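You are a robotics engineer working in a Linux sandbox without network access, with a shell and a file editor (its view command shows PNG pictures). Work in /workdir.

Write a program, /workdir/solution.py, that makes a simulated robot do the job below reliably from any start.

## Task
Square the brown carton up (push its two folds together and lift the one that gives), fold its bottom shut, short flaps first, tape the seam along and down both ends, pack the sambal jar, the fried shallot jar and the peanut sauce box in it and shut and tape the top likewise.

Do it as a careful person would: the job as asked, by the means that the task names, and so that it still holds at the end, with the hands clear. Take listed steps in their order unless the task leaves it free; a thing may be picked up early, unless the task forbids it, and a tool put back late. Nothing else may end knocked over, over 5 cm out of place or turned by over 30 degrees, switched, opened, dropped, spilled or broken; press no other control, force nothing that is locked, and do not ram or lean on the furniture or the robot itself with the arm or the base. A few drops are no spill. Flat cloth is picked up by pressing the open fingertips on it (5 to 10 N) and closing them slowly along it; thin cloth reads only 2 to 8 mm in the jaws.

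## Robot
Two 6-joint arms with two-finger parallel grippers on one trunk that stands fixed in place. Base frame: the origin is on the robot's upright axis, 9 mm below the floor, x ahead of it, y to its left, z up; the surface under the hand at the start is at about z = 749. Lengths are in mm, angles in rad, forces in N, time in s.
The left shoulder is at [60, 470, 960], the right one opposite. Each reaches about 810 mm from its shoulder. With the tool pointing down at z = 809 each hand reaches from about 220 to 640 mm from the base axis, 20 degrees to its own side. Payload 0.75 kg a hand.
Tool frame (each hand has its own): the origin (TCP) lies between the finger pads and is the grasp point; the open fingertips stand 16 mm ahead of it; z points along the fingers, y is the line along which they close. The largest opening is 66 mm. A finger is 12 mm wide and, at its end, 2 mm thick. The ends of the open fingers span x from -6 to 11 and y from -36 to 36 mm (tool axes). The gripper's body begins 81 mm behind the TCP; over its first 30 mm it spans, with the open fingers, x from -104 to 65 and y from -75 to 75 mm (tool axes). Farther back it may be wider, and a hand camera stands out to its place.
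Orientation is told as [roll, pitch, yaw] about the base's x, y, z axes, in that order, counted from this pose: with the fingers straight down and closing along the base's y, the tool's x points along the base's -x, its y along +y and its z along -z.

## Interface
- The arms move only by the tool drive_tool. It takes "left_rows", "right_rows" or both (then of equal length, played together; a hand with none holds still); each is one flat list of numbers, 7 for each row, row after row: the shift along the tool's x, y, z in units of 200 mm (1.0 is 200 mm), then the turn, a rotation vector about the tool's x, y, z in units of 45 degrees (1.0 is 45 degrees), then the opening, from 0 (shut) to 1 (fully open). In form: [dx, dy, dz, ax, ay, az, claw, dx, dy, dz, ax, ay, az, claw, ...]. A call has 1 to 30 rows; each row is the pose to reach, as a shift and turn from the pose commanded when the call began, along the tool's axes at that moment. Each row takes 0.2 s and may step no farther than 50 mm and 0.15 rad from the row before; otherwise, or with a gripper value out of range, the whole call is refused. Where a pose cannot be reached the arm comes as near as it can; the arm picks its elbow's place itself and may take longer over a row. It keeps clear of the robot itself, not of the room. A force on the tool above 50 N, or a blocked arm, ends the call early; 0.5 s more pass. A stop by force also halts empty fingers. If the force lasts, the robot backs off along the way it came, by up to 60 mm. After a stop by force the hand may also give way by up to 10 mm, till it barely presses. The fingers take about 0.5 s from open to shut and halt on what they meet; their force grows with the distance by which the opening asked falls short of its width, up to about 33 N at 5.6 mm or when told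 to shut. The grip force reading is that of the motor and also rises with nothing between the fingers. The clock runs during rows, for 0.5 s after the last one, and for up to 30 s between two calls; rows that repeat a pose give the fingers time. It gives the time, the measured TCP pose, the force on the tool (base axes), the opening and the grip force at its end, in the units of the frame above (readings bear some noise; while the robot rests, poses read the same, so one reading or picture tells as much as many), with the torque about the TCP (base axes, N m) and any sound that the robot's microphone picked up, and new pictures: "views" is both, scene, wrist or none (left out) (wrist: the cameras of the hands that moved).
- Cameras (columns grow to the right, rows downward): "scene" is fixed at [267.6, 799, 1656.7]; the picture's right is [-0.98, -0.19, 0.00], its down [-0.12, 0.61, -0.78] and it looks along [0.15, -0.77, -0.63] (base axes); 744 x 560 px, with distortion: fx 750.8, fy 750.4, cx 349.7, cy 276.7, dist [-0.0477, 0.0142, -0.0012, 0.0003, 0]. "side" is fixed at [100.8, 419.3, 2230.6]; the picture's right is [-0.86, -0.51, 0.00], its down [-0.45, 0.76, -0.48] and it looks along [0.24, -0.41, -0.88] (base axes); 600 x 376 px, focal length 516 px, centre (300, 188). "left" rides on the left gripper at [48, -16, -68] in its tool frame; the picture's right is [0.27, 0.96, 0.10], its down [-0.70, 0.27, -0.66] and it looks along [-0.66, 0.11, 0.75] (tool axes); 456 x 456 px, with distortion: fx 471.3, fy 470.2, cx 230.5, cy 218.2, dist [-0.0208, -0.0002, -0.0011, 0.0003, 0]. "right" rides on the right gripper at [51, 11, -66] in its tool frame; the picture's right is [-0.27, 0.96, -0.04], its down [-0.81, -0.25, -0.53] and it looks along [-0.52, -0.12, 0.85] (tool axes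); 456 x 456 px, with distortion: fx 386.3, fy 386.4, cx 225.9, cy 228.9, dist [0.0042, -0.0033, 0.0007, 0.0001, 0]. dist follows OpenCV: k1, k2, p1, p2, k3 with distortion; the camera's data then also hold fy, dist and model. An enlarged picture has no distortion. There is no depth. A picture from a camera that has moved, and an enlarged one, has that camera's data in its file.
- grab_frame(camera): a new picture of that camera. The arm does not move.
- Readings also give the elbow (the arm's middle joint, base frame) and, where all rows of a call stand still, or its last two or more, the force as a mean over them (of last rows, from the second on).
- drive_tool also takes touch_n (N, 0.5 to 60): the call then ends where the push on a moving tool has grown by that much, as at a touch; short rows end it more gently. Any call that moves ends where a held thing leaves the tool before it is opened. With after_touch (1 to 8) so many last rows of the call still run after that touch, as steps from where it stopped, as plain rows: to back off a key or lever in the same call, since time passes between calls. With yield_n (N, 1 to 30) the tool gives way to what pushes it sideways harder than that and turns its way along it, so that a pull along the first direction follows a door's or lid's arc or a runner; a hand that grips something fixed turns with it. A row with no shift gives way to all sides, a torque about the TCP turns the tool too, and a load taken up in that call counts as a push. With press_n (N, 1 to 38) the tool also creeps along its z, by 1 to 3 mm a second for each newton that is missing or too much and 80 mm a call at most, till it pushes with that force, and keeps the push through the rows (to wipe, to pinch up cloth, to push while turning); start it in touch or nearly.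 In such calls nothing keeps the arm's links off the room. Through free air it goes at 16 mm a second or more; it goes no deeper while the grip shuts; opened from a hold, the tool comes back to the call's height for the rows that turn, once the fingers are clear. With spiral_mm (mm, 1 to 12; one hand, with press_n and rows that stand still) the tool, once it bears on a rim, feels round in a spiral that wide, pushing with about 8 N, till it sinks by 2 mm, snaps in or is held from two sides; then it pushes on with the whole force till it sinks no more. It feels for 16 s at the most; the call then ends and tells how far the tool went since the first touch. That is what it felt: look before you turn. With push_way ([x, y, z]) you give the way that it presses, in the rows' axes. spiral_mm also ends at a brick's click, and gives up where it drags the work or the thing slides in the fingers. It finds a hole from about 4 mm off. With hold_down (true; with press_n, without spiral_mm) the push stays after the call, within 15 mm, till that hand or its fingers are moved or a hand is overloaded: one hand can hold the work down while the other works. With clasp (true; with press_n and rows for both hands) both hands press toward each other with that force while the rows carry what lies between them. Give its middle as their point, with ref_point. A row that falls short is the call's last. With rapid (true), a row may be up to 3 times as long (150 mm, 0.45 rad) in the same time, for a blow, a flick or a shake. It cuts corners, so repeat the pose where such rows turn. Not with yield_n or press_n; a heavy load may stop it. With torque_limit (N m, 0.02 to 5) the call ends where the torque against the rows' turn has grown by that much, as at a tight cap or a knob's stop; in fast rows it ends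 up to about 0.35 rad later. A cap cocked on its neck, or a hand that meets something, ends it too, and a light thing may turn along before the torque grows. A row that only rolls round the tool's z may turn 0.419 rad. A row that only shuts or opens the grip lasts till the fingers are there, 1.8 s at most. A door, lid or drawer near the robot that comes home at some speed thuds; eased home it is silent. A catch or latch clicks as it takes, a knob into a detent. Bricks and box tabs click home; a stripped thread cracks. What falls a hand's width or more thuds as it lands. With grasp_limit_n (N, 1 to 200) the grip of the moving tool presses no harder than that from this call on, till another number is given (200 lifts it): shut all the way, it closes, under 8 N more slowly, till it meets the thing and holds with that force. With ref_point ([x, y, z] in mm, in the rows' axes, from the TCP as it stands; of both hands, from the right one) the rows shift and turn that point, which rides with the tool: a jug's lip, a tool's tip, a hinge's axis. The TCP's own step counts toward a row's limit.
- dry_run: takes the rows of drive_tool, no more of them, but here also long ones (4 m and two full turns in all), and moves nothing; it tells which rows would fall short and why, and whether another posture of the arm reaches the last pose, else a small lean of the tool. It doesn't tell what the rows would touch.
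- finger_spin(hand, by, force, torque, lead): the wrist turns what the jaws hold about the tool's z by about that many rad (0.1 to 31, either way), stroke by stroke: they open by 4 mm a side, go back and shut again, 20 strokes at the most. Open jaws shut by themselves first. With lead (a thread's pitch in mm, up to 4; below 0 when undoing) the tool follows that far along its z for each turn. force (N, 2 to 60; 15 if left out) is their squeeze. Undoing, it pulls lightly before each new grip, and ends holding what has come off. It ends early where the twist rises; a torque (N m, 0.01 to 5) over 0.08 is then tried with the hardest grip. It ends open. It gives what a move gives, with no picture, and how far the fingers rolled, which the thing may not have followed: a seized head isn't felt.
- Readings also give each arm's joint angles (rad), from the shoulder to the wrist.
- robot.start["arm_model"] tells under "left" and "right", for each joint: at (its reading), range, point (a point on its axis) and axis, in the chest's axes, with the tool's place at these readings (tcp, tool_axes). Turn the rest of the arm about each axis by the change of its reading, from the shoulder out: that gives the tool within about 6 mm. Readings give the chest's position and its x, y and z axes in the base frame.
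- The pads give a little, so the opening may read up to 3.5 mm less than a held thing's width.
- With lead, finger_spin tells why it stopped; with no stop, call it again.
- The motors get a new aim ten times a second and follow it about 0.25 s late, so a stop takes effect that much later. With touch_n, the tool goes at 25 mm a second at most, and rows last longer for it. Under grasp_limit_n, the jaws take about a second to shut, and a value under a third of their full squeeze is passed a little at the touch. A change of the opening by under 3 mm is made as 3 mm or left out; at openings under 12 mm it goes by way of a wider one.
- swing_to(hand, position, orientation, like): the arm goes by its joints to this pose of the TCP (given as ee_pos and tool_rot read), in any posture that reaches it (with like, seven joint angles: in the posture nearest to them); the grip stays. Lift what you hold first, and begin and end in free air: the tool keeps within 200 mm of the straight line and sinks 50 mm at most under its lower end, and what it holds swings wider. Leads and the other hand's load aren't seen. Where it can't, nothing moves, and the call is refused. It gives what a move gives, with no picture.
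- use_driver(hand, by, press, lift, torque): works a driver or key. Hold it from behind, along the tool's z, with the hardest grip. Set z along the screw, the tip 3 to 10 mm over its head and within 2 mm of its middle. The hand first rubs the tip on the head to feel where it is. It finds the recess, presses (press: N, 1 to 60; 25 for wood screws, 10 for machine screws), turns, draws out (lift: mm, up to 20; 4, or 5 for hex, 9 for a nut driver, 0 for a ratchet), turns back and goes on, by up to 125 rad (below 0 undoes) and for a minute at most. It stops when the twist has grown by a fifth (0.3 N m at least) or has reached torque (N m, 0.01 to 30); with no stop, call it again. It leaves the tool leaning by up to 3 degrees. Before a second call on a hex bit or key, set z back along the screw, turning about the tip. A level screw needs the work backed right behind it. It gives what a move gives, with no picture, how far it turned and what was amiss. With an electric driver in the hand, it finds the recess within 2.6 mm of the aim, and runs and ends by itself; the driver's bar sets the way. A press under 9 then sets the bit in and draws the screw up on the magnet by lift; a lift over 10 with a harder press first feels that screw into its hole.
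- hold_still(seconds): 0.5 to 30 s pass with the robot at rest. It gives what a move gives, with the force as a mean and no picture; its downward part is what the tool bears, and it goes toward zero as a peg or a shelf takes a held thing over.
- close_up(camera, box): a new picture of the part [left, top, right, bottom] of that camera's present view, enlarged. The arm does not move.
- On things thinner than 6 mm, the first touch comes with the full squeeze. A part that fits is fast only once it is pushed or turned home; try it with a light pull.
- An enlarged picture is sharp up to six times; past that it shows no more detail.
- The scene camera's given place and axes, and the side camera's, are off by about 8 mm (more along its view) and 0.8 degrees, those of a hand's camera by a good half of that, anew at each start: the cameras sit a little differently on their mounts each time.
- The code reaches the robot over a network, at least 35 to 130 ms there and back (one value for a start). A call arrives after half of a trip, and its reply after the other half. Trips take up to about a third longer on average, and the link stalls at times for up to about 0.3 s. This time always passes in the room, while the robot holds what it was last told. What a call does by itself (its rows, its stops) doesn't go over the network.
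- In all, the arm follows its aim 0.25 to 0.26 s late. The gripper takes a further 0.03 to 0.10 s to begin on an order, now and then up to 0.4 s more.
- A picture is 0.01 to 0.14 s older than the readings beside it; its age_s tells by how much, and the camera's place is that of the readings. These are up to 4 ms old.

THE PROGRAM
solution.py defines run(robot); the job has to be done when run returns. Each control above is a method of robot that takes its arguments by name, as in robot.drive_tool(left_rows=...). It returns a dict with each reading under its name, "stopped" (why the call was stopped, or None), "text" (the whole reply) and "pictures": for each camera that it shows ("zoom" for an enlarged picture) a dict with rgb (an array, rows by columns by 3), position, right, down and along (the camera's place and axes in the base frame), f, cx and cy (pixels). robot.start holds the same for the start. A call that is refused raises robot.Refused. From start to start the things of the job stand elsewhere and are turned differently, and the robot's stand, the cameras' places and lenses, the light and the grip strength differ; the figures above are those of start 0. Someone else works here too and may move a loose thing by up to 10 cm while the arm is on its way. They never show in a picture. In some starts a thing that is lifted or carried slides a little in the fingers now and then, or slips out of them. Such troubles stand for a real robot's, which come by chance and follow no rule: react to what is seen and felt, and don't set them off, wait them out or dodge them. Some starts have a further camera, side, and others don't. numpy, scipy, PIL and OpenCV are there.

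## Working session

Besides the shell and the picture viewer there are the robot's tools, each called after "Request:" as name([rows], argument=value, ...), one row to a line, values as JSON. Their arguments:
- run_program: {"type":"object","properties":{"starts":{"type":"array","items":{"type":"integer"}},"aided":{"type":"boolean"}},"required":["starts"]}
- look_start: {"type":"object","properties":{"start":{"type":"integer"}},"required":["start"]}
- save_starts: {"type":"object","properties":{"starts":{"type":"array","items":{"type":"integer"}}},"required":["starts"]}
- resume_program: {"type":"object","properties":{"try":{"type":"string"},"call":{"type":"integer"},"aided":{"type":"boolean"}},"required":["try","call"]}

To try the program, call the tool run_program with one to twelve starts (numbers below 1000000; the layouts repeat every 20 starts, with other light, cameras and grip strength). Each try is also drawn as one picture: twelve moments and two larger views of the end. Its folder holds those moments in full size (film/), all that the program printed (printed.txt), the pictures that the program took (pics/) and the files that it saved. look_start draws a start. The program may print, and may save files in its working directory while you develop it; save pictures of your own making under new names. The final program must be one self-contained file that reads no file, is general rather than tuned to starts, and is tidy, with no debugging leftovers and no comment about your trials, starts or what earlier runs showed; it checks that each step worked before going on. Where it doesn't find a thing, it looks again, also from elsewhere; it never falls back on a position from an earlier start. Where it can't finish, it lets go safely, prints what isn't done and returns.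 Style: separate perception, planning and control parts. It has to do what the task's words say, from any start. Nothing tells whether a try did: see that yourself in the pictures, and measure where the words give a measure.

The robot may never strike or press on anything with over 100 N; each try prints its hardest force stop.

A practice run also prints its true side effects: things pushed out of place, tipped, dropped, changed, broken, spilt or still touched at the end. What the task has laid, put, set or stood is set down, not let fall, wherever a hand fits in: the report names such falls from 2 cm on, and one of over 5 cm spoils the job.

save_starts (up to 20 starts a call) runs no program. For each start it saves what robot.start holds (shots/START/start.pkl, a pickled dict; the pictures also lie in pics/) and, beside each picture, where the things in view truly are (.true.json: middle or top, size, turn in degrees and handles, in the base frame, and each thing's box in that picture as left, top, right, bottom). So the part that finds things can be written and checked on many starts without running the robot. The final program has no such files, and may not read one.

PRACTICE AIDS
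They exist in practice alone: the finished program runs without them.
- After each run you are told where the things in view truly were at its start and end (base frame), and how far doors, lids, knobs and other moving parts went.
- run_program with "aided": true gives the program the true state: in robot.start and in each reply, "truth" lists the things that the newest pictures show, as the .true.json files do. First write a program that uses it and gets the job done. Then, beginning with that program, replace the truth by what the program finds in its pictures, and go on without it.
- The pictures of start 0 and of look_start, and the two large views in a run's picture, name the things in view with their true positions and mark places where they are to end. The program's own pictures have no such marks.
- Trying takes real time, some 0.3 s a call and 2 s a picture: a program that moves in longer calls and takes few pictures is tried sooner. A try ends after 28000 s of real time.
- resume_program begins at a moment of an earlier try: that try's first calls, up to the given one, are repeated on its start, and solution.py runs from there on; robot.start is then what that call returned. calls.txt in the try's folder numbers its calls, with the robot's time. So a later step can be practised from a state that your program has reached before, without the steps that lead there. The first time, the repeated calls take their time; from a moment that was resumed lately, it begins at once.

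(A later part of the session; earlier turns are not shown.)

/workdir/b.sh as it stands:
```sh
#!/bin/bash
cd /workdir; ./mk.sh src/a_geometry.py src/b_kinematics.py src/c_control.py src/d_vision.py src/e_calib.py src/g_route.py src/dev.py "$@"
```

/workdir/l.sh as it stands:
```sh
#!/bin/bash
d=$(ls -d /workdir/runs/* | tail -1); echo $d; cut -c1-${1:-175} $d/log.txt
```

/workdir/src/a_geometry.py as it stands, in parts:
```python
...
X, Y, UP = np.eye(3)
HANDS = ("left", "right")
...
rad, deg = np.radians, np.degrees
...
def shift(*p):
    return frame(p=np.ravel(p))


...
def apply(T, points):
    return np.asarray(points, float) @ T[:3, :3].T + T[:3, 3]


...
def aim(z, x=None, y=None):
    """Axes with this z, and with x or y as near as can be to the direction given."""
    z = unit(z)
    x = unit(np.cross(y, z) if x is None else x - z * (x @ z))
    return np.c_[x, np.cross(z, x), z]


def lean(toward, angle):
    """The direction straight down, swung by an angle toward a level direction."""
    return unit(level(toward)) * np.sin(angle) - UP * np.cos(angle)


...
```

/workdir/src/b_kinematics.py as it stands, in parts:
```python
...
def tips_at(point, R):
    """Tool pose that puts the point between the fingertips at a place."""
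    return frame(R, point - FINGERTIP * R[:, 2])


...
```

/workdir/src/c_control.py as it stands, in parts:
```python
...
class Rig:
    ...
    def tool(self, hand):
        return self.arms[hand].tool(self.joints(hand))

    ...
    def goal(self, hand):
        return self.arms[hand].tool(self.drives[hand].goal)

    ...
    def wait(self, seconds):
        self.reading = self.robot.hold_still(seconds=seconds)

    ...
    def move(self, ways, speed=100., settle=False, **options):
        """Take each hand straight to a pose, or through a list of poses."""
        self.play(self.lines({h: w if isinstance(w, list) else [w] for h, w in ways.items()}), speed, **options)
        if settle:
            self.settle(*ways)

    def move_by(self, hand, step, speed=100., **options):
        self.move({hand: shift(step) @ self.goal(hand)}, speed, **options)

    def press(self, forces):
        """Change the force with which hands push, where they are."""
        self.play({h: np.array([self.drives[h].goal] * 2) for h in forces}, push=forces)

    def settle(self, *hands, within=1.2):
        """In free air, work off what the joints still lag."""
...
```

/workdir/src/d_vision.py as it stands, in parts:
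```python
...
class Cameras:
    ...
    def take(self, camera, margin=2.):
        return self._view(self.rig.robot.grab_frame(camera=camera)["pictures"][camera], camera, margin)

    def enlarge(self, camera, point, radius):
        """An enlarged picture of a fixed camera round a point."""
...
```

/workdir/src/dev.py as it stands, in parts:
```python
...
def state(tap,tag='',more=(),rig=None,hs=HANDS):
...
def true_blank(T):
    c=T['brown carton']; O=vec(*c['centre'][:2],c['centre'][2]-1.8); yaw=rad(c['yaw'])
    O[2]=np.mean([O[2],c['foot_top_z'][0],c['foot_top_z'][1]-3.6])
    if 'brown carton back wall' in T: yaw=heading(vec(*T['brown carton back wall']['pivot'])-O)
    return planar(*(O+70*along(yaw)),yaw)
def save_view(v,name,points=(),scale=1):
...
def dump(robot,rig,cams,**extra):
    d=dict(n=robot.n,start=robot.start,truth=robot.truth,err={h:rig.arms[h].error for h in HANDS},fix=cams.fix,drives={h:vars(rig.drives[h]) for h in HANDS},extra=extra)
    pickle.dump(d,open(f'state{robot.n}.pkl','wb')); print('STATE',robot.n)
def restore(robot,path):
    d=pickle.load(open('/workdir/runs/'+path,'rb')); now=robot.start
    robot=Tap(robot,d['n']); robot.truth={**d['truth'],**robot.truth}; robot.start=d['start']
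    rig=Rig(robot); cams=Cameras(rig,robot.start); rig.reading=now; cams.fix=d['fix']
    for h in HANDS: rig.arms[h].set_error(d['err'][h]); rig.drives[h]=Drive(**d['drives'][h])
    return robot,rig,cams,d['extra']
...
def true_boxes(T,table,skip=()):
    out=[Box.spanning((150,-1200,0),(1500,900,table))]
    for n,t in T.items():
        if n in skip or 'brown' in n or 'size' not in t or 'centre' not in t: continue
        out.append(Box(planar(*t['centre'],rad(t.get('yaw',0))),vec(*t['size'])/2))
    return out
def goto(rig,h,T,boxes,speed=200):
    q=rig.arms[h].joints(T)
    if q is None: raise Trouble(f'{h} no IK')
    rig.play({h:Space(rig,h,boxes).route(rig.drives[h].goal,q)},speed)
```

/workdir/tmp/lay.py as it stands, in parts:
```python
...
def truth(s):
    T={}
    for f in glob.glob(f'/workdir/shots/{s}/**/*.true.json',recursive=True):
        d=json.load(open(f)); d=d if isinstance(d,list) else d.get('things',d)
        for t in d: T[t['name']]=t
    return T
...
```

View /workdir/tmp/m.png

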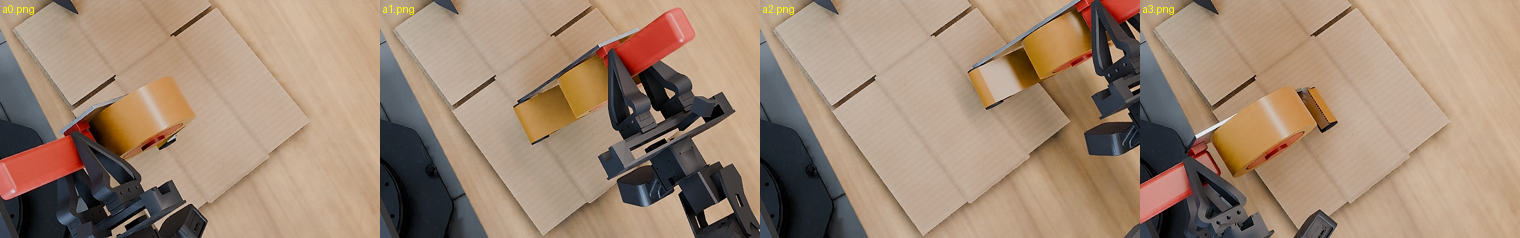

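```bash
cd /workdir
cat > exp/e13.py <<'E'
def run(robot):
    robot,rig,cams,x=restore(robot,'015_start11/state73.pkl'); table=x['blank'][2,3]; cams.take('side')
    B=true_blank(robot.truth); u,v=B[:3,0],B[:3,1]; boxes=true_boxes(robot.truth,table)
    P=lambda a,b,c: apply(B,(a-70,b,c))
    def S(a,z,l):
        R=aim(lean(-u,rad(l)),x=-v); return tips_at(P(a,0,z)-33*R[:,1]*np.sign(R[:,1]@u),R)
    def L(l,z=0):
        R=aim(lean(u,rad(l)),x=-u); return tips_at(P(-114,0,z)-6*R[:,0],R)
    goto(rig,'left',L(24,40),boxes); goto(rig,'right',S(250,40,45),boxes); rig.settle(*HANDS)
    rig.move({'left':L(24),'right':S(250,7.5,45)},40); rig.press({'left':-10*UP})
    rig.move({'right':S(234,7.5,45)},30); state(robot,'touch',rig=rig)
    a0=94+(rig.tool('right')-rig.goal('right'))[:3,3]@u
    A=lambda t,l: S(a0+140*np.cos(rad(t)),2.6+140*np.sin(rad(t)),l)
    for t,f in ((3,10),(6,14),(12,13),(20,9),(32,5)):
        rig.move({'right':A(t,45)},40,push={'right':-f*u}); state(robot,f'{t},{f}',rig=rig,hs=['right'])
    for t,f,l,ll in ((50,3,35,32),(70,2,22,42),(85,2,12,50),(98,2,5,50)):
        rig.move({'right':A(t,l),'left':L(ll)},50,push={'right':-f*u,'left':-4*UP}); state(robot,f'{t},{f}',rig=rig)
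    rig.move({'right':A(98,0)},50,push={'right':-2*u-10*UP}); state(robot,f'press',rig=rig)
    save_view(cams.enlarge('scene',P(30,0,60),220),f'a0'); cams.take('side')
    rig.press({'left':0*u}); rig.move_by('left',-130*u+100*UP); state(robot,'left off',rig=rig,hs=['right']); dump(robot,rig,cams,**x,B=B,a0=a0)
    t0=98
    for top in (130,140,150):
        rig.move({'right':[A(t,0) for t in np.linspace(t0,top,6)[1:]]},50,push={'right':-4*UP-1*u}); state(robot,f'over {top}',rig=rig,hs=['right'])
        if top==130: save_view(cams.enlarge('scene',P(30,0,60),220),f'a1'); cams.take('side')
        rig.move({'right':[A(t,0) for t in np.linspace(top,95,6)]},50,push={'right':-2*UP}); state(robot,f'  95',rig=rig,hs=['right'])
        rig.move({'right':shift(20*UP)@A(92,0)},50,push={'right':0*UP}); state(robot,'released'); dump(robot,rig,cams,**x,B=B,a0=a0)
        rig.wait(20); state(robot,'20s')
        t0=180-robot.truth['brown carton back wall']['now']
        if t0<78 or t0>95: break
        B=true_blank(robot.truth); a0=90
        rig.move({'right':[shift(20*UP)@A(t0,0),shift(4*UP)@A(t0,0)]},50); rig.press({'right':-14*UP-2*u})
E
sed -i "s/if 'brown carton back wall' in T: yaw/if 'brown carton back wall' in T and T['brown carton back wall']['n']==c['n'] and T['brown carton back wall']['now']>150: yaw/" src/dev.py
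./b.sh exp/lib1.py exp/e13.py
```

```text
(no output)
```

Request:
resume_program(try="015_start11", call=73, aided=true)

```text
start 11: the program crashed; ended at 193 s after 20 calls; force stops 0; side effects: carton back is still touched; picture: runs/020_start11/film.png
truly, at the start (base frame, mm): brown carton middle [401.0, -71.0, 749.0], turned -68.0 degrees; sambal jar middle [391.0, 219.0, 785.0], turned -80.0 degrees; brown carton inside top [362.0, -87.0, 821.0], turned -68.0 degrees; fried shallot jar middle [372.0, 146.0, 785.0], turned -81.0 degrees; peanut sauce box middle [507.0, 186.0, 768.0], turned 49.0 degrees; brown carton left bottom flap middle [316.0, -73.0, 756.0], turned to 0.0 degrees (shut 90.0, open 0.0); brown carton front bottom flap middle [324.0, -102.0, 749.0], turned to 0.0 degrees (shut 90.0, open 0.0); brown carton left top flap middle [464.0, -13.0, 756.0], turned to 0.0 degrees (shut 90.0, open 0.0); brown carton left wall middle [390.0, -43.0, 756.0], turned to 2.0 degrees (shut 90.0, open 0.0); brown carton back bottom flap middle [376.0, -232.0, 758.0], turned to 0.0 degrees (shut 90.0, open 0.0); brown carton front top flap middle [479.0, -40.0, 749.0], turned to 0.0 degrees (shut 90.0, open 0.0); brown carton back wall middle [453.0, -201.0, 758.0], turned to 178.0 degrees (shut 90.0, open 0.0); brown carton back top flap middle [531.0, -170.0, 758.0], turned to 0.0 degrees (shut 90.0, open 0.0)
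truly, at the end (base frame, mm): sambal jar middle [386.0, 420.0, 785.0], turned -80.0 degrees; fried shallot jar middle [310.0, 422.0, 785.0], turned -81.0 degrees; peanut sauce box middle [470.0, 403.0, 768.0], turned 0.0 degrees; brown carton back wall middle [407.0, 31.0, 891.0], turned to 80.2 degrees (shut 90.0, open 0.0); brown carton right wall middle [425.0, -81.0, 821.0], turned to 99.8 degrees (shut 90.0, open 0.0); brown carton back bottom flap middle [324.0, 18.0, 891.0], turned to 0.0 degrees (shut 90.0, open 0.0); brown carton back top flap middle [490.0, 44.0, 891.0], turned to 0.0 degrees (shut 90.0, open 0.0); brown carton right bottom flap middle [346.0, -94.0, 820.0], turned to -0.0 degrees (shut 90.0, open 0.0); brown carton right top flap middle [504.0, -69.0, 820.0], turned to -0.0 degrees (shut 90.0, open 0.0); brown carton left wall middle [393.0, 120.0, 820.0], turned to 99.8 degrees (shut 90.0, open 0.0); brown carton left top flap middle [472.0, 132.0, 820.0], turned to -0.0 degrees (shut 90.0, open 0.0); brown carton left bottom flap middle [314.0, 108.0, 820.0], turned to 0.0 degrees (shut 90.0, open 0.0); brown carton front bottom flap middle [328.0, -5.0, 750.0], turned to 0.3 degrees (shut 90.0, open 0.0); brown carton front top flap middle [493.0, 21.0, 749.0], turned to 0.1 degrees (shut 90.0, open 0.0); checked tea towel middle [696.0, 407.0, 770.0], its own corners [[673.0, 481.0, 748.0], [787.0, 468.0, 748.0], [695.0, 347.0, 748.0], [559.0, 389.0, 748.0]], 21% lying open; carton leaflet middle [848.0, -139.0, 880.0], turned -102.0 degrees
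truly, parts that move: brown carton left bottom flap turns from 90 (shut) to 0 (open) degrees: 0 at the start, 0 to 0 on the way, 0 at the end; brown carton front bottom flap turns from 90 (shut) to 0 (open) degrees: 0 at the start, 0 to 0.3 on the way, 0.3 at the end; brown carton left top flap turns from 90 (shut) to 0 (open) degrees: 0 at the start, 0 to 0 on the way, -0 at the end; brown carton left wall turns from 90 (shut) to 0 (open) degrees: 2 at the start, 2 to 101.1 on the way, 99.8 at the end; brown carton back bottom flap turns from 90 (shut) to 0 (open) degrees: 0 at the start, 0 to 0 on the way, 0 at the end; brown carton front top flap turns from 90 (shut) to 0 (open) degrees: 0 at the start, 0 to 0.1 on the way, 0.1 at the end; brown carton back wall turns from 90 (shut) to 0 (open) degrees: 178 at the start, 78.9 to 178 on the way, 80.2 at the end; brown carton back top flap turns from 90 (shut) to 0 (open) degrees: 0 at the start, 0 to 0 on the way, 0 at the end
Traceback (most recent call last):
  File "solution.py", line 1116, in run
    rig.move({'right':[A(t,0) for t in np.linspace(t0,top,6)[1:]]},50,push={'right':-4*UP-1*u}); state(robot,f'over {top}',rig=rig,hs=['right'])
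    ~~~~~~~~^^^^^^^^^^^^^^^^^^^^^^^^^^^^^^^^^^^^^^^^^^^^^^^^^^^^^^^^^^^^^^^^^^^^^^^^^^^^^^^^^^^
  File "solution.py", line 465, in move
    self.play(self.lines({h: w if isinstance(w, list) else [w] for h, w in ways.items()}), speed, **options)
              ~~~~~~~~~~^^^^^^^^^^^^^^^^^^^^^^^^^^^^^^^^^^^^^^^^^^^^^^^^^^^^^^^^^^^^^^^^^
  File "solution.py", line 457, in lines
    raise Trouble(f"a way of the {hand} hand is out of its reach")
<run_path>.Trouble: a way of the right hand is out of its reach
```

```bash
cd /workdir && ./l.sh | sed 's/carton //'
```

```text
/workdir/runs/020_start11
[79] touch: [412, 2, 749] yaw -81 tilt 0 bw=178 lw=2 |l e[-0.7 -0.7  0.8] F[0, 1, 12] o65.4|r e[ 1.5 -0.7 -0.6] F[-6, -3, 4] o66.0
[80] 3,10: [412, 5, 750] yaw -81 tilt 0 bw=177 lw=3 |r e[-2.9  3.4  0.1] F[5, -10, -7] o66.0
[81] 6,14: [412, 5, 750] yaw -81 tilt 0 bw=174 lw=6 |r e[-3.   3.5 -0.1] F[12, -15, -7] o66.0
[82] 12,13: [412, 5, 750] yaw -81 tilt 0 bw=168 lw=12 |r e[-3.3  3.3  1.1] F[10, -14, -5] o66.0
[83] 20,9: [412, 5, 750] yaw -81 tilt 0 bw=159 lw=21 |r e[-2.9  4.   2.4] F[1, -11, -3] o66.0
[84] 32,5: [412, 5, 750] yaw -81 tilt 0 bw=148 lw=32 |r e[-2.9  2.2  0.9] F[0, -6, -6] o66.0
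[85] 50,3: [413, 6, 752] yaw -81 tilt 0 bw=130 lw=50 |l e[-0.6  1.3  1.4] F[5, -5, -1] o65.8|r e[-1.5  2.2  1.3] F[-1, -5, -4] o66.0
[86] 70,2: [413, 7, 752] yaw -81 tilt 1 bw=110 lw=70 |l e[-0.1  2.4  1.8] F[-1, 4, 13] o65.6|r e[-0.9  2.   0.4] F[-10, -9, -1] o66.0
[87] 85,2: [413, 9, 753] yaw -81 tilt 2 bw=96 lw=84 |l e[0.4 2.8 2.1] F[-4, 6, 15] o66.0|r e[-0.7  0.7  0.6] F[-9, -11, 0] o66.0
[88] 98,2: [413, 9, 753] yaw -81 tilt 2 bw=82 lw=98 |l e[0.4 2.9 2.1] F[-4, 6, 14] o66.0|r e[-1.6  2.6  1.9] F[-10, -15, -1] o66.0
[89] press: [413, 9, 753] yaw -81 tilt 2 bw=79 lw=101 |l e[0.4 2.8 2.1] F[-4, 5, 15] o66.0|r e[-1.9  8.3  6.1] F[-6, -10, 9] o66.0
[93] left off: [411, 8, 749] yaw -81 tilt 0 bw=80 lw=100 rw=100 |r e[-4.2  9.6  3.4] F[-7, -10, 8] o66.0
STATE 93
```

```bash
cd /workdir && cat > exp/e14.py <<'E'
def run(robot):
    robot,rig,cams,x=restore(robot,'020_start11/state93.pkl'); table=x['blank'][2,3]; cams.take('side')
    B=x.pop('B'); a0=x.pop('a0'); u,v=B[:3,0],B[:3,1]
    P=lambda a,b,c: apply(B,(a-70,b,c))
    def S(a,z,l):
        R=aim(lean(v,rad(l)),x=-v); return tips_at(P(a,0,z)-33*R[:,1]*np.sign(R[:,1]@u),R)
    A=lambda t,l=20: S(a0+140*np.cos(rad(t)),7+140*np.sin(rad(t)),l)
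    t0=100
    for top in (125,135,145,155):
        rig.move({'right':[A(t) for t in np.linspace(t0,top,4)[1:]]},50,push={'right':-4*UP-1*u}); state(robot,f'over {top}',rig=rig,hs=['right'])
        rig.move({'right':[A(t) for t in np.linspace(top,100,6)]},50,push={'right':-2*UP}); state(robot,f'  100',rig=rig,hs=['right'])
        rig.move({'right':shift(20*UP)@A(92)},50,push={'right':0*UP}); state(robot,'released'); dump(robot,rig,cams,**x)
        rig.wait(20); state(robot,'20s')
        t0=180-robot.truth['brown carton back wall']['now']
        if t0<76 or t0>95: break
        B=true_blank(robot.truth); a0=90
        rig.move({'right':[shift(20*UP)@A(t0),shift(2*UP)@A(t0)]},50); rig.press({'right':-14*UP-3*u})
E
./b.sh exp/lib1.py exp/e14.py
```

```text
(no output)
```

Request:
resume_program(try="020_start11", call=93, aided=true)

```text
start 11: the program ran to its end; ended at 221 s after 5 calls; force stops 0; side effects: none; picture: runs/021_start11/film.png
truly, at the start (base frame, mm): brown carton middle [401.0, -71.0, 749.0], turned -68.0 degrees; sambal jar middle [391.0, 219.0, 785.0], turned -80.0 degrees; brown carton inside top [362.0, -87.0, 821.0], turned -68.0 degrees; fried shallot jar middle [372.0, 146.0, 785.0], turned -81.0 degrees; peanut sauce box middle [507.0, 186.0, 768.0], turned 49.0 degrees; brown carton left bottom flap middle [316.0, -73.0, 756.0], turned to 0.0 degrees (shut 90.0, open 0.0); brown carton front bottom flap middle [324.0, -102.0, 749.0], turned to 0.0 degrees (shut 90.0, open 0.0); brown carton left top flap middle [464.0, -13.0, 756.0], turned to 0.0 degrees (shut 90.0, open 0.0); brown carton left wall middle [390.0, -43.0, 756.0], turned to 2.0 degrees (shut 90.0, open 0.0); brown carton back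 bottom flap middle [376.0, -232.0, 758.0], turned to 0.0 degrees (shut 90.0, open 0.0); brown carton front top flap middle [479.0, -40.0, 749.0], turned to 0.0 degrees (shut 90.0, open 0.0); brown carton back wall middle [453.0, -201.0, 758.0], turned to 178.0 degrees (shut 90.0, open 0.0); brown carton back top flap middle [531.0, -170.0, 758.0], turned to 0.0 degrees (shut 90.0, open 0.0)
truly, at the end (base frame, mm): sambal jar middle [386.0, 420.0, 785.0], turned -80.0 degrees; fried shallot jar middle [310.0, 422.0, 785.0], turned -81.0 degrees; peanut sauce box middle [470.0, 403.0, 768.0], turned 0.0 degrees; brown carton back wall middle [420.0, -43.0, 883.0], turned to 111.7 degrees (shut 90.0, open 0.0); brown carton back bottom flap middle [337.0, -56.0, 883.0], turned to 0.0 degrees (shut 90.0, open 0.0); brown carton back top flap middle [502.0, -30.0, 883.0], turned to 0.0 degrees (shut 90.0, open 0.0); brown carton right wall middle [431.0, -118.0, 816.0], turned to 68.3 degrees (shut 90.0, open 0.0); brown carton right bottom flap middle [352.0, -130.0, 816.0], turned to -0.0 degrees (shut 90.0, open 0.0); brown carton right top flap middle [510.0, -105.0, 816.0], turned to -0.0 degrees (shut 90.0, open 0.0); brown carton left wall middle [400.0, 83.0, 817.0], turned to 68.3 degrees (shut 90.0, open 0.0); brown carton left top flap middle [479.0, 96.0, 817.0], turned to -0.0 degrees (shut 90.0, open 0.0); brown carton left bottom flap middle [321.0, 71.0, 817.0], turned to 0.0 degrees (shut 90.0, open 0.0); brown carton front bottom flap middle [329.0, -5.0, 750.0], turned to 0.3 degrees (shut 90.0, open 0.0); brown carton front top flap middle [494.0, 21.0, 749.0], turned to 0.1 degrees (shut 90.0, open 0.0); checked tea towel middle [696.0, 407.0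, 770.0], its own corners [[673.0, 481.0, 748.0], [787.0, 468.0, 748.0], [695.0, 347.0, 748.0], [559.0, 389.0, 748.0]], 21% lying open; carton leaflet middle [848.0, -139.0, 880.0], turned -102.0 degrees
truly, parts that move: brown carton left bottom flap turns from 90 (shut) to 0 (open) degrees: 0 at the start, 0 to 0 on the way, 0 at the end; brown carton front bottom flap turns from 90 (shut) to 0 (open) degrees: 0 at the start, 0 to 0.3 on the way, 0.3 at the end; brown carton left top flap turns from 90 (shut) to 0 (open) degrees: 0 at the start, 0 to 0 on the way, -0 at the end; brown carton left wall turns from 90 (shut) to 0 (open) degrees: 2 at the start, 2 to 125.3 on the way, 68.3 at the end; brown carton back bottom flap turns from 90 (shut) to 0 (open) degrees: 0 at the start, 0 to 0 on the way, 0 at the end; brown carton front top flap turns from 90 (shut) to 0 (open) degrees: 0 at the start, 0 to 0.1 on the way, 0.1 at the end; brown carton back wall turns from 90 (shut) to 0 (open) degrees: 178 at the start, 54.8 to 178 on the way, 111.7 at the end; brown carton back top flap turns from 90 (shut) to 0 (open) degrees: 0 at the start, 0 to 0 on the way, 0 at the end
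```

```bash
cd /workdir && ./l.sh | sed 's/carton //'
```

```text
/workdir/runs/021_start11
[95] over 125: [411, 8, 749] yaw -81 tilt 0 bw=55 lw=125 rw=125 |r e[-4.5  5.8  2.9] F[-7, -12, 4] o66.0
[96]   100: [411, 7, 749] yaw -81 tilt 0 bw=80 lw=100 rw=100 |r e[-3.   3.7  3.6] F[6, 13, 2] o66.0
[97] released: [412, 8, 749] yaw -81 tilt 0 bw=112 lw=68 rw=68 
STATE 97
[98] 20s: [412, 8, 749] yaw -81 tilt 0 bw=112 lw=68 rw=68 
```

```bash
cd /workdir && ls && wc -l src/*.py exp/*.py
```

```text
__pycache__
b.sh
exp
l.sh
mk.sh
mont.py
pics
runs
shots
solution.py
src
start0
tmp
  149 src/a_geometry.py
  172 src/b_kinematics.py
  138 src/base0.py
  176 src/c_control.py
  241 src/d_vision.py
   85 src/dev.py
  113 src/e_calib.py
  131 src/g_route.py
   24 src/vis0.py
   27 exp/e1.py
   15 exp/e10.py
   21 exp/e11.py
    9 exp/e12.py
   31 exp/e13.py
   17 exp/e14.py
   33 exp/e2.py
   10 exp/e3.py
   23 exp/e4.py
    3 exp/e5.py
   27 exp/e6.py
   25 exp/e7.py
   20 exp/e8.py
   26 exp/e9.py
   26 exp/lib1.py
   10 exp/logq.py
 1552 total
```

```bash
cd /workdir && cat src/a_geometry.py src/b_kinematics.py
```

```text
import itertools
from dataclasses import dataclass, field, replace

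import cv2
import numpy as np
from scipy.spatial.transform import Rotation

# ======================================================================================
# Geometry. Lengths are in mm, angles in rad, poses are 4 x 4 matrices in the base frame.
# ======================================================================================

X, Y, UP = np.eye(3)
HANDS = ("left", "right")
OTHER = {"left": "right", "right": "left"}
rad, deg = np.radians, np.degrees


class Trouble(Exception):
    """A step cannot be planned or did not work."""


def vec(*values):
    return np.array(values, float)


def norm(v):
    return np.linalg.norm(v, axis=-1)


def unit(v):
    v = np.asarray(v, float)
    return v / np.maximum(norm(v), 1e-12)[..., None]


def wrap(angle, period=2 * np.pi):
    return (angle + period / 2) % period - period / 2


def heading(v):
    return np.arctan2(v[1], v[0])


def along(yaw):
    return vec(np.cos(yaw), np.sin(yaw), 0)


def level(v):
    return np.asarray(v, float) * [1, 1, 0]


def expm(rotvec):
    return cv2.Rodrigues(np.asarray(rotvec, float))[0]


def logm(R):
    return Rotation.from_matrix(R).as_rotvec()


def frame(R=np.eye(3), p=(0, 0, 0)):
    T = np.eye(4)
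    T[:3, :3], T[:3, 3] = R, p
    return T


def shift(*p):
    return frame(p=np.ravel(p))


def spin(axis, angle):
    """Turn about coordinate axis 0, 1 or 2; an array of angles gives an array of poses."""
    T = np.zeros(np.shape(angle) + (4, 4))
    i, j = (axis + 1) % 3, (axis + 2) % 3
    T[..., axis, axis] = T[..., 3, 3] = 1
    T[..., i, i] = T[..., j, j] = np.cos(angle)
    T[..., j, i] = np.sin(angle)
    T[..., i, j] = -T[..., j, i]
    return T


def planar(x, y, z, yaw):
    return shift(x, y, z) @ spin(2, yaw)


def nudge(v):
    """Pose from three shifts and a rotation vector."""
    return frame(expm(v[3:6]), v[:3])


def about(point, rotvec):
    R = expm(rotvec)
    return frame(R, point - R @ point)


def inv(T):
    return frame(T[:3, :3].T, -T[:3, :3].T @ T[:3, 3])


def apply(T, points):
    return np.asarray(points, float) @ T[:3, :3].T + T[:3, 3]


def gap(A, B):
    """Distance and angle between two poses."""
    cos = (np.einsum("...ij,...ij", A[..., :3, :3], B[..., :3, :3]) - 1) / 2
    return norm(A[..., :3, 3] - B[..., :3, 3]), np.arccos(np.clip(cos, -1, 1))


def blend(A, B, t):
    R = A[:3, :3] @ expm(t * logm(A[:3, :3].T @ B[:3, :3]))
    return frame(R, (1 - t) * A[:3, 3] + t * B[:3, 3])


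def aim(z, x=None, y=None):
    """Axes with this z, and with x or y as near as can be to the direction given."""
    z = unit(z)
    x = unit(np.cross(y, z) if x is None else x - z * (x @ z))
    return np.c_[x, np.cross(z, x), z]


def lean(toward, angle):
    """The direction straight down, swung by an angle toward a level direction."""
    return unit(level(toward)) * np.sin(angle) - UP * np.cos(angle)


CORNERS = np.array(list(itertools.product((-1., 1.), repeat=3)))


@dataclass
class Box:
    pose: np.ndarray
    half: np.ndarray

    @classmethod
    def spanning(cls, low, high, pose=np.eye(4)):
        low, high = np.asarray(low, float), np.asarray(high, float)
        return cls(pose @ shift((low + high) / 2), np.abs(high - low) / 2)

    def corners(self):
        return apply(self.pose, CORNERS * self.half)

    def distance(self, points):
        out = np.abs((points - self.pose[:3, 3]) @ self.pose[:3, :3]) - self.half
        return norm(np.maximum(out, 0)) + np.minimum(out.max(-1), 0)


def beads(a, b, count):
    """A row of spheres (x, y, z, radius) from one to another."""
    return np.linspace(a, b, count)


# ======================================================================================
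# Kinematics
# ======================================================================================

TOOL_DOWN = np.diag([-1., 1., -1.])
FINGERTIP = 16.
OPENING = 66.


def tips_at(point, R):
    """Tool pose that puts the point between the fingertips at a place."""
    return frame(R, point - FINGERTIP * R[:, 2])


class Arm:
    """One arm's geometry: as its motors tell it, and as it truly is once calibrated."""

    UPPER = vec(60, 0, 300)
    FORE, HAND = 300., 200.
    # Expected size of each error: joint zeros, base shift and turn, camera mount shift and
    # turn, link lengths, link skews.
    ERROR_SCALE = np.r_[.04, .012, .012, .08, .04, .06, 3, 3, 3, .008, .008, .004,
                        4, 4, 4, .008, .008, .001, 1, 1, .003, .003, .005, .003]
    # Lag of each joint behind its command in degrees: friction, its growth for each N m of
    # load, and the sag for each N m.
    FRICTION = rad([.28, .19, .44, .17, .14, .27])
    LOAD_FRICTION = rad([0, .072, 0, 0, 0, 0])
    SAG = rad([0, .155, .16, .61, .5, 3.])
    STIFFNESS = vec(56, 300, 260, 80, 60, 18)      # N m for each rad

    def __init__(self, hand, start):
        model = start["arm_model"][hand]
        self.hand = hand
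        self.shoulder = vec(*start["chest position"]) + model["point"][1]
        self.sign = vec(-1, 1, 1, -1, 1, -1) if hand == "left" else np.ones(6)
        self.low, self.high = np.delete(model["range"], 2, 0).T
        self.camera_place = apply(inv(self.read_pose(start)), start["pictures"][hand]["position"])
        self.set_error(np.zeros(len(self.ERROR_SCALE)))
        self.ideal = self.fixed

    def set_error(self, e):
        self.error = e
        self.mount = nudge(e[12:18])
        self.fixed = [shift(self.shoulder) @ nudge(e[6:12]),
                      spin(0, e[20]),
                      shift(self.UPPER + e[18] * UP) @ spin(0, e[21]) @ spin(1, -np.pi / 2),
                      spin(2, e[22]) @ shift(self.FORE + e[19], 0, 0),
                      spin(2, e[23]),
                      shift(self.HAND, 0, 0) @ spin(1, np.pi / 2)]

    def read_pose(self, reading):
        R = Rotation.from_euler("xyz", reading[self.hand + "_tool_rot"]).as_matrix()
        return frame(R @ TOOL_DOWN, reading[self.hand + "_ee_pos"])

    def read_joints(self, reading):
        return self.ideal_joints(self.read_pose(reading), np.delete(reading[self.hand + "_joint angles"], 2) * self.sign)

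    def ideal_joints(self, read_pose, rough):
        """Joint readings refined by the pose reading, which bears less noise."""
        fine = self._joints(shift(-self.shoulder) @ read_pose, rough)
        return fine if fine is not None and np.abs(fine - rough).max() < .012 else rough

    def links(self, q, ideal=False):
        """Frames of the six links, the tool's last, for one set of joint readings or many."""
        q = np.asarray(q) + (0 if ideal else self.error[:6])
        T, frames = np.eye(4), []
        for i, (fixed, axis) in enumerate(zip(self.ideal if ideal else self.fixed, (2, 1, 1, 0, 1, 2))):
            T = T @ fixed @ spin(axis, q[..., i])
            frames.append(T)
        return frames

    def tool(self, q, ideal=False):
        return self.links(q, ideal)[-1]

    def _joints(self, T, near):
        wrist = T[:3, 3] - self.HAND * T[:3, 2]
        out, upper = np.hypot(*wrist[:2]), norm(self.UPPER)
        cos = (wrist @ wrist - upper ** 2 - self.FORE ** 2) / (2 * upper * self.FORE)
        if abs(cos) > 1:
            return None
        bend, crank = np.arccos(cos), np.arctan2(self.UPPER[0], self.UPPER[2])
        slope = np.arctan2(out, wrist[2]) - np.arctan2(self.FORE * np.sin(bend), upper + self.FORE * cos)
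        M = (spin(2, heading(wrist)) @ spin(1, slope + bend - np.pi / 2))[:3, :3].T @ T[:3, :3]
        q = vec(heading(wrist), slope - crank, bend + crank, np.arctan2(M[1, 2], -M[2, 2]),
                np.arccos(np.clip(M[0, 2], -1, 1)), np.arctan2(M[0, 1], -M[0, 0]))
        if near is None:
            return q
        flipped = q * [1, 1, 1, 1, -1, 1] + [0, 0, 0, np.pi, 0, np.pi]
        return near + min(wrap(q - near), wrap(flipped - near), key=lambda d: np.abs(d).sum())

    def joints(self, T, near=None):
        """Joint readings at which the tool truly has this pose, or None."""
        zero, wish, base = self.error[:6], T, inv(self.fixed[0])
        for _ in range(2):
            q = self._joints(base @ wish, None if near is None else near + zero)
            if q is None:
                return None
            near = q - zero
            wish = T @ inv(self.tool(near)) @ wish
        return near if self.leeway(near) > 0 else None

    def leeway(self, q):
        """How far (rad) a posture is from the joints' ends, a stretched arm and a straight wrist."""
        ends = np.minimum(q - self.low, self.high - q).min(-1) - .02
        return np.minimum(ends, np.minimum(q[..., 2] - .36, np.abs(q[..., 4]) - .1))

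    def unfolded(self, q):
        """Whether the hand stays well away from its own arm's base and upper arm."""
        frames = self.links(q)
        hand = frames[5][..., :3, 3] - 60 * frames[5][..., :3, 2]
        column = [self.shoulder - 90 * UP, self.shoulder, (self.shoulder + frames[2][..., :3, 3]) / 2]
        return np.min([norm(hand - point) for point in column], 0) > 175

    def follow(self, q, poses, step=8.):
        """Joint path from a posture along straight lines through these poses, or None."""
        path, here = [q], self.tool(q)
        for there in poses:
            distance, angle = gap(here, there)
            count = int(max(distance, angle * 150) / step) + 1
            for i in range(1, count + 1):
                q = self.joints(blend(here, there, i / count), path[-1])
                if q is None or np.abs(q - path[-1]).max() > .2 + step / 40:
                    return None
                path.append(q)
            here = there

    def levers(self, q):
        """How far (m) the fingertips go along the base's axes for each rad of each joint."""
        frames = self.links(q)
        tips = apply(frames[5], FINGERTIP * UP)
        return np.array([np.cross(T[:3, axis], tips - T[:3, 3]) for T, axis in zip(frames, (2, 1, 1, 0, 1, 2))]) / 1000

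    def weight_torque(self, q, load=(0., (0, 0, 0))):
        """Torque (N m) that the arm's weight and a load (kg, place on the tool) put on each joint."""
        frames = self.links(q)
        parts = [(1, .8, .65 * self.UPPER), (2, .8, (self.FORE / 2, 0, 0)), (5, .85, (0, 0, -110)), (5, *load)]
        torque = np.zeros(6)
        for link, mass, place in parts:
            place = apply(frames[link], place)
            for i, axis in enumerate((2, 1, 1, 0, 1, 2)[:link + 1]):
                lever, pivot = place - frames[i][:3, 3], frames[i][:3, axis]
                torque[i] += 9.81e-3 * mass * (lever[0] * pivot[1] - lever[1] * pivot[0])
        return torque

    def parts(self, opening):
        """The arm's convex parts, each as its link and its spheres."""
        parts = [(1, beads((0, 0, 0, 55), (0, 0, 300, 40), 7)),
                 (2, beads((-30, 0, 0, 55), (50, 0, 0, 52), 3)),
                 (2, beads((80, 0, 0, 32), (300, 0, 0, 30), 9)),
                 (4, beads((25, 0, 5, 28), (60, 0, 12, 31), 3)),
                 (5, beads((-12, 0, -140, 30), (-12, 0, -115, 30), 2)),
                 (5, np.r_[beads((-50, 0, -125, 14), (-62, 0, -125, 14), 2),
                           *[beads((-78, y, -122, 19), (-98, y, -113, 18), 2) for y in (-11, 11)]]),
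                 (5, np.r_[*[beads((x, -64, -86, 14), (x, 64, -86, 14), 11) for x in (-8, 8)]]),
                 (5, beads((22, 0, -88, 10), (*(self.camera_place + [3, 0, -11]), 15), 3))]
        for side in (-1, 1):
            y = side * opening / 2
            parts.append((5, np.r_[*[np.r_[beads((4 * e, y + 1.5 * side, 14, 2), (13 * e, y + 14 * side, -36, 9), 9),
                                           beads((18 * e, y + 16 * side, -50, 10), (10 * e, y + 16 * side, -66, 10), 2)]
                                     for e in (-1, 1)]]))
        return parts

    def spheres(self, q, opening, held=None):
        """Centres (for each posture) and radii of spheres that cover the arm and what it holds."""
        frames = self.links(np.atleast_2d(q))
        parts = self.parts(opening) + ([] if held is None else [(5, held)])
        centres = [s[:, :3] @ frames[link][:, :3, :3].transpose(0, 2, 1) + frames[link][:, None, :3, 3]
                   for link, s in parts]
        return np.concatenate(centres, 1), np.concatenate([s[:, 3] for _, s in parts])
```

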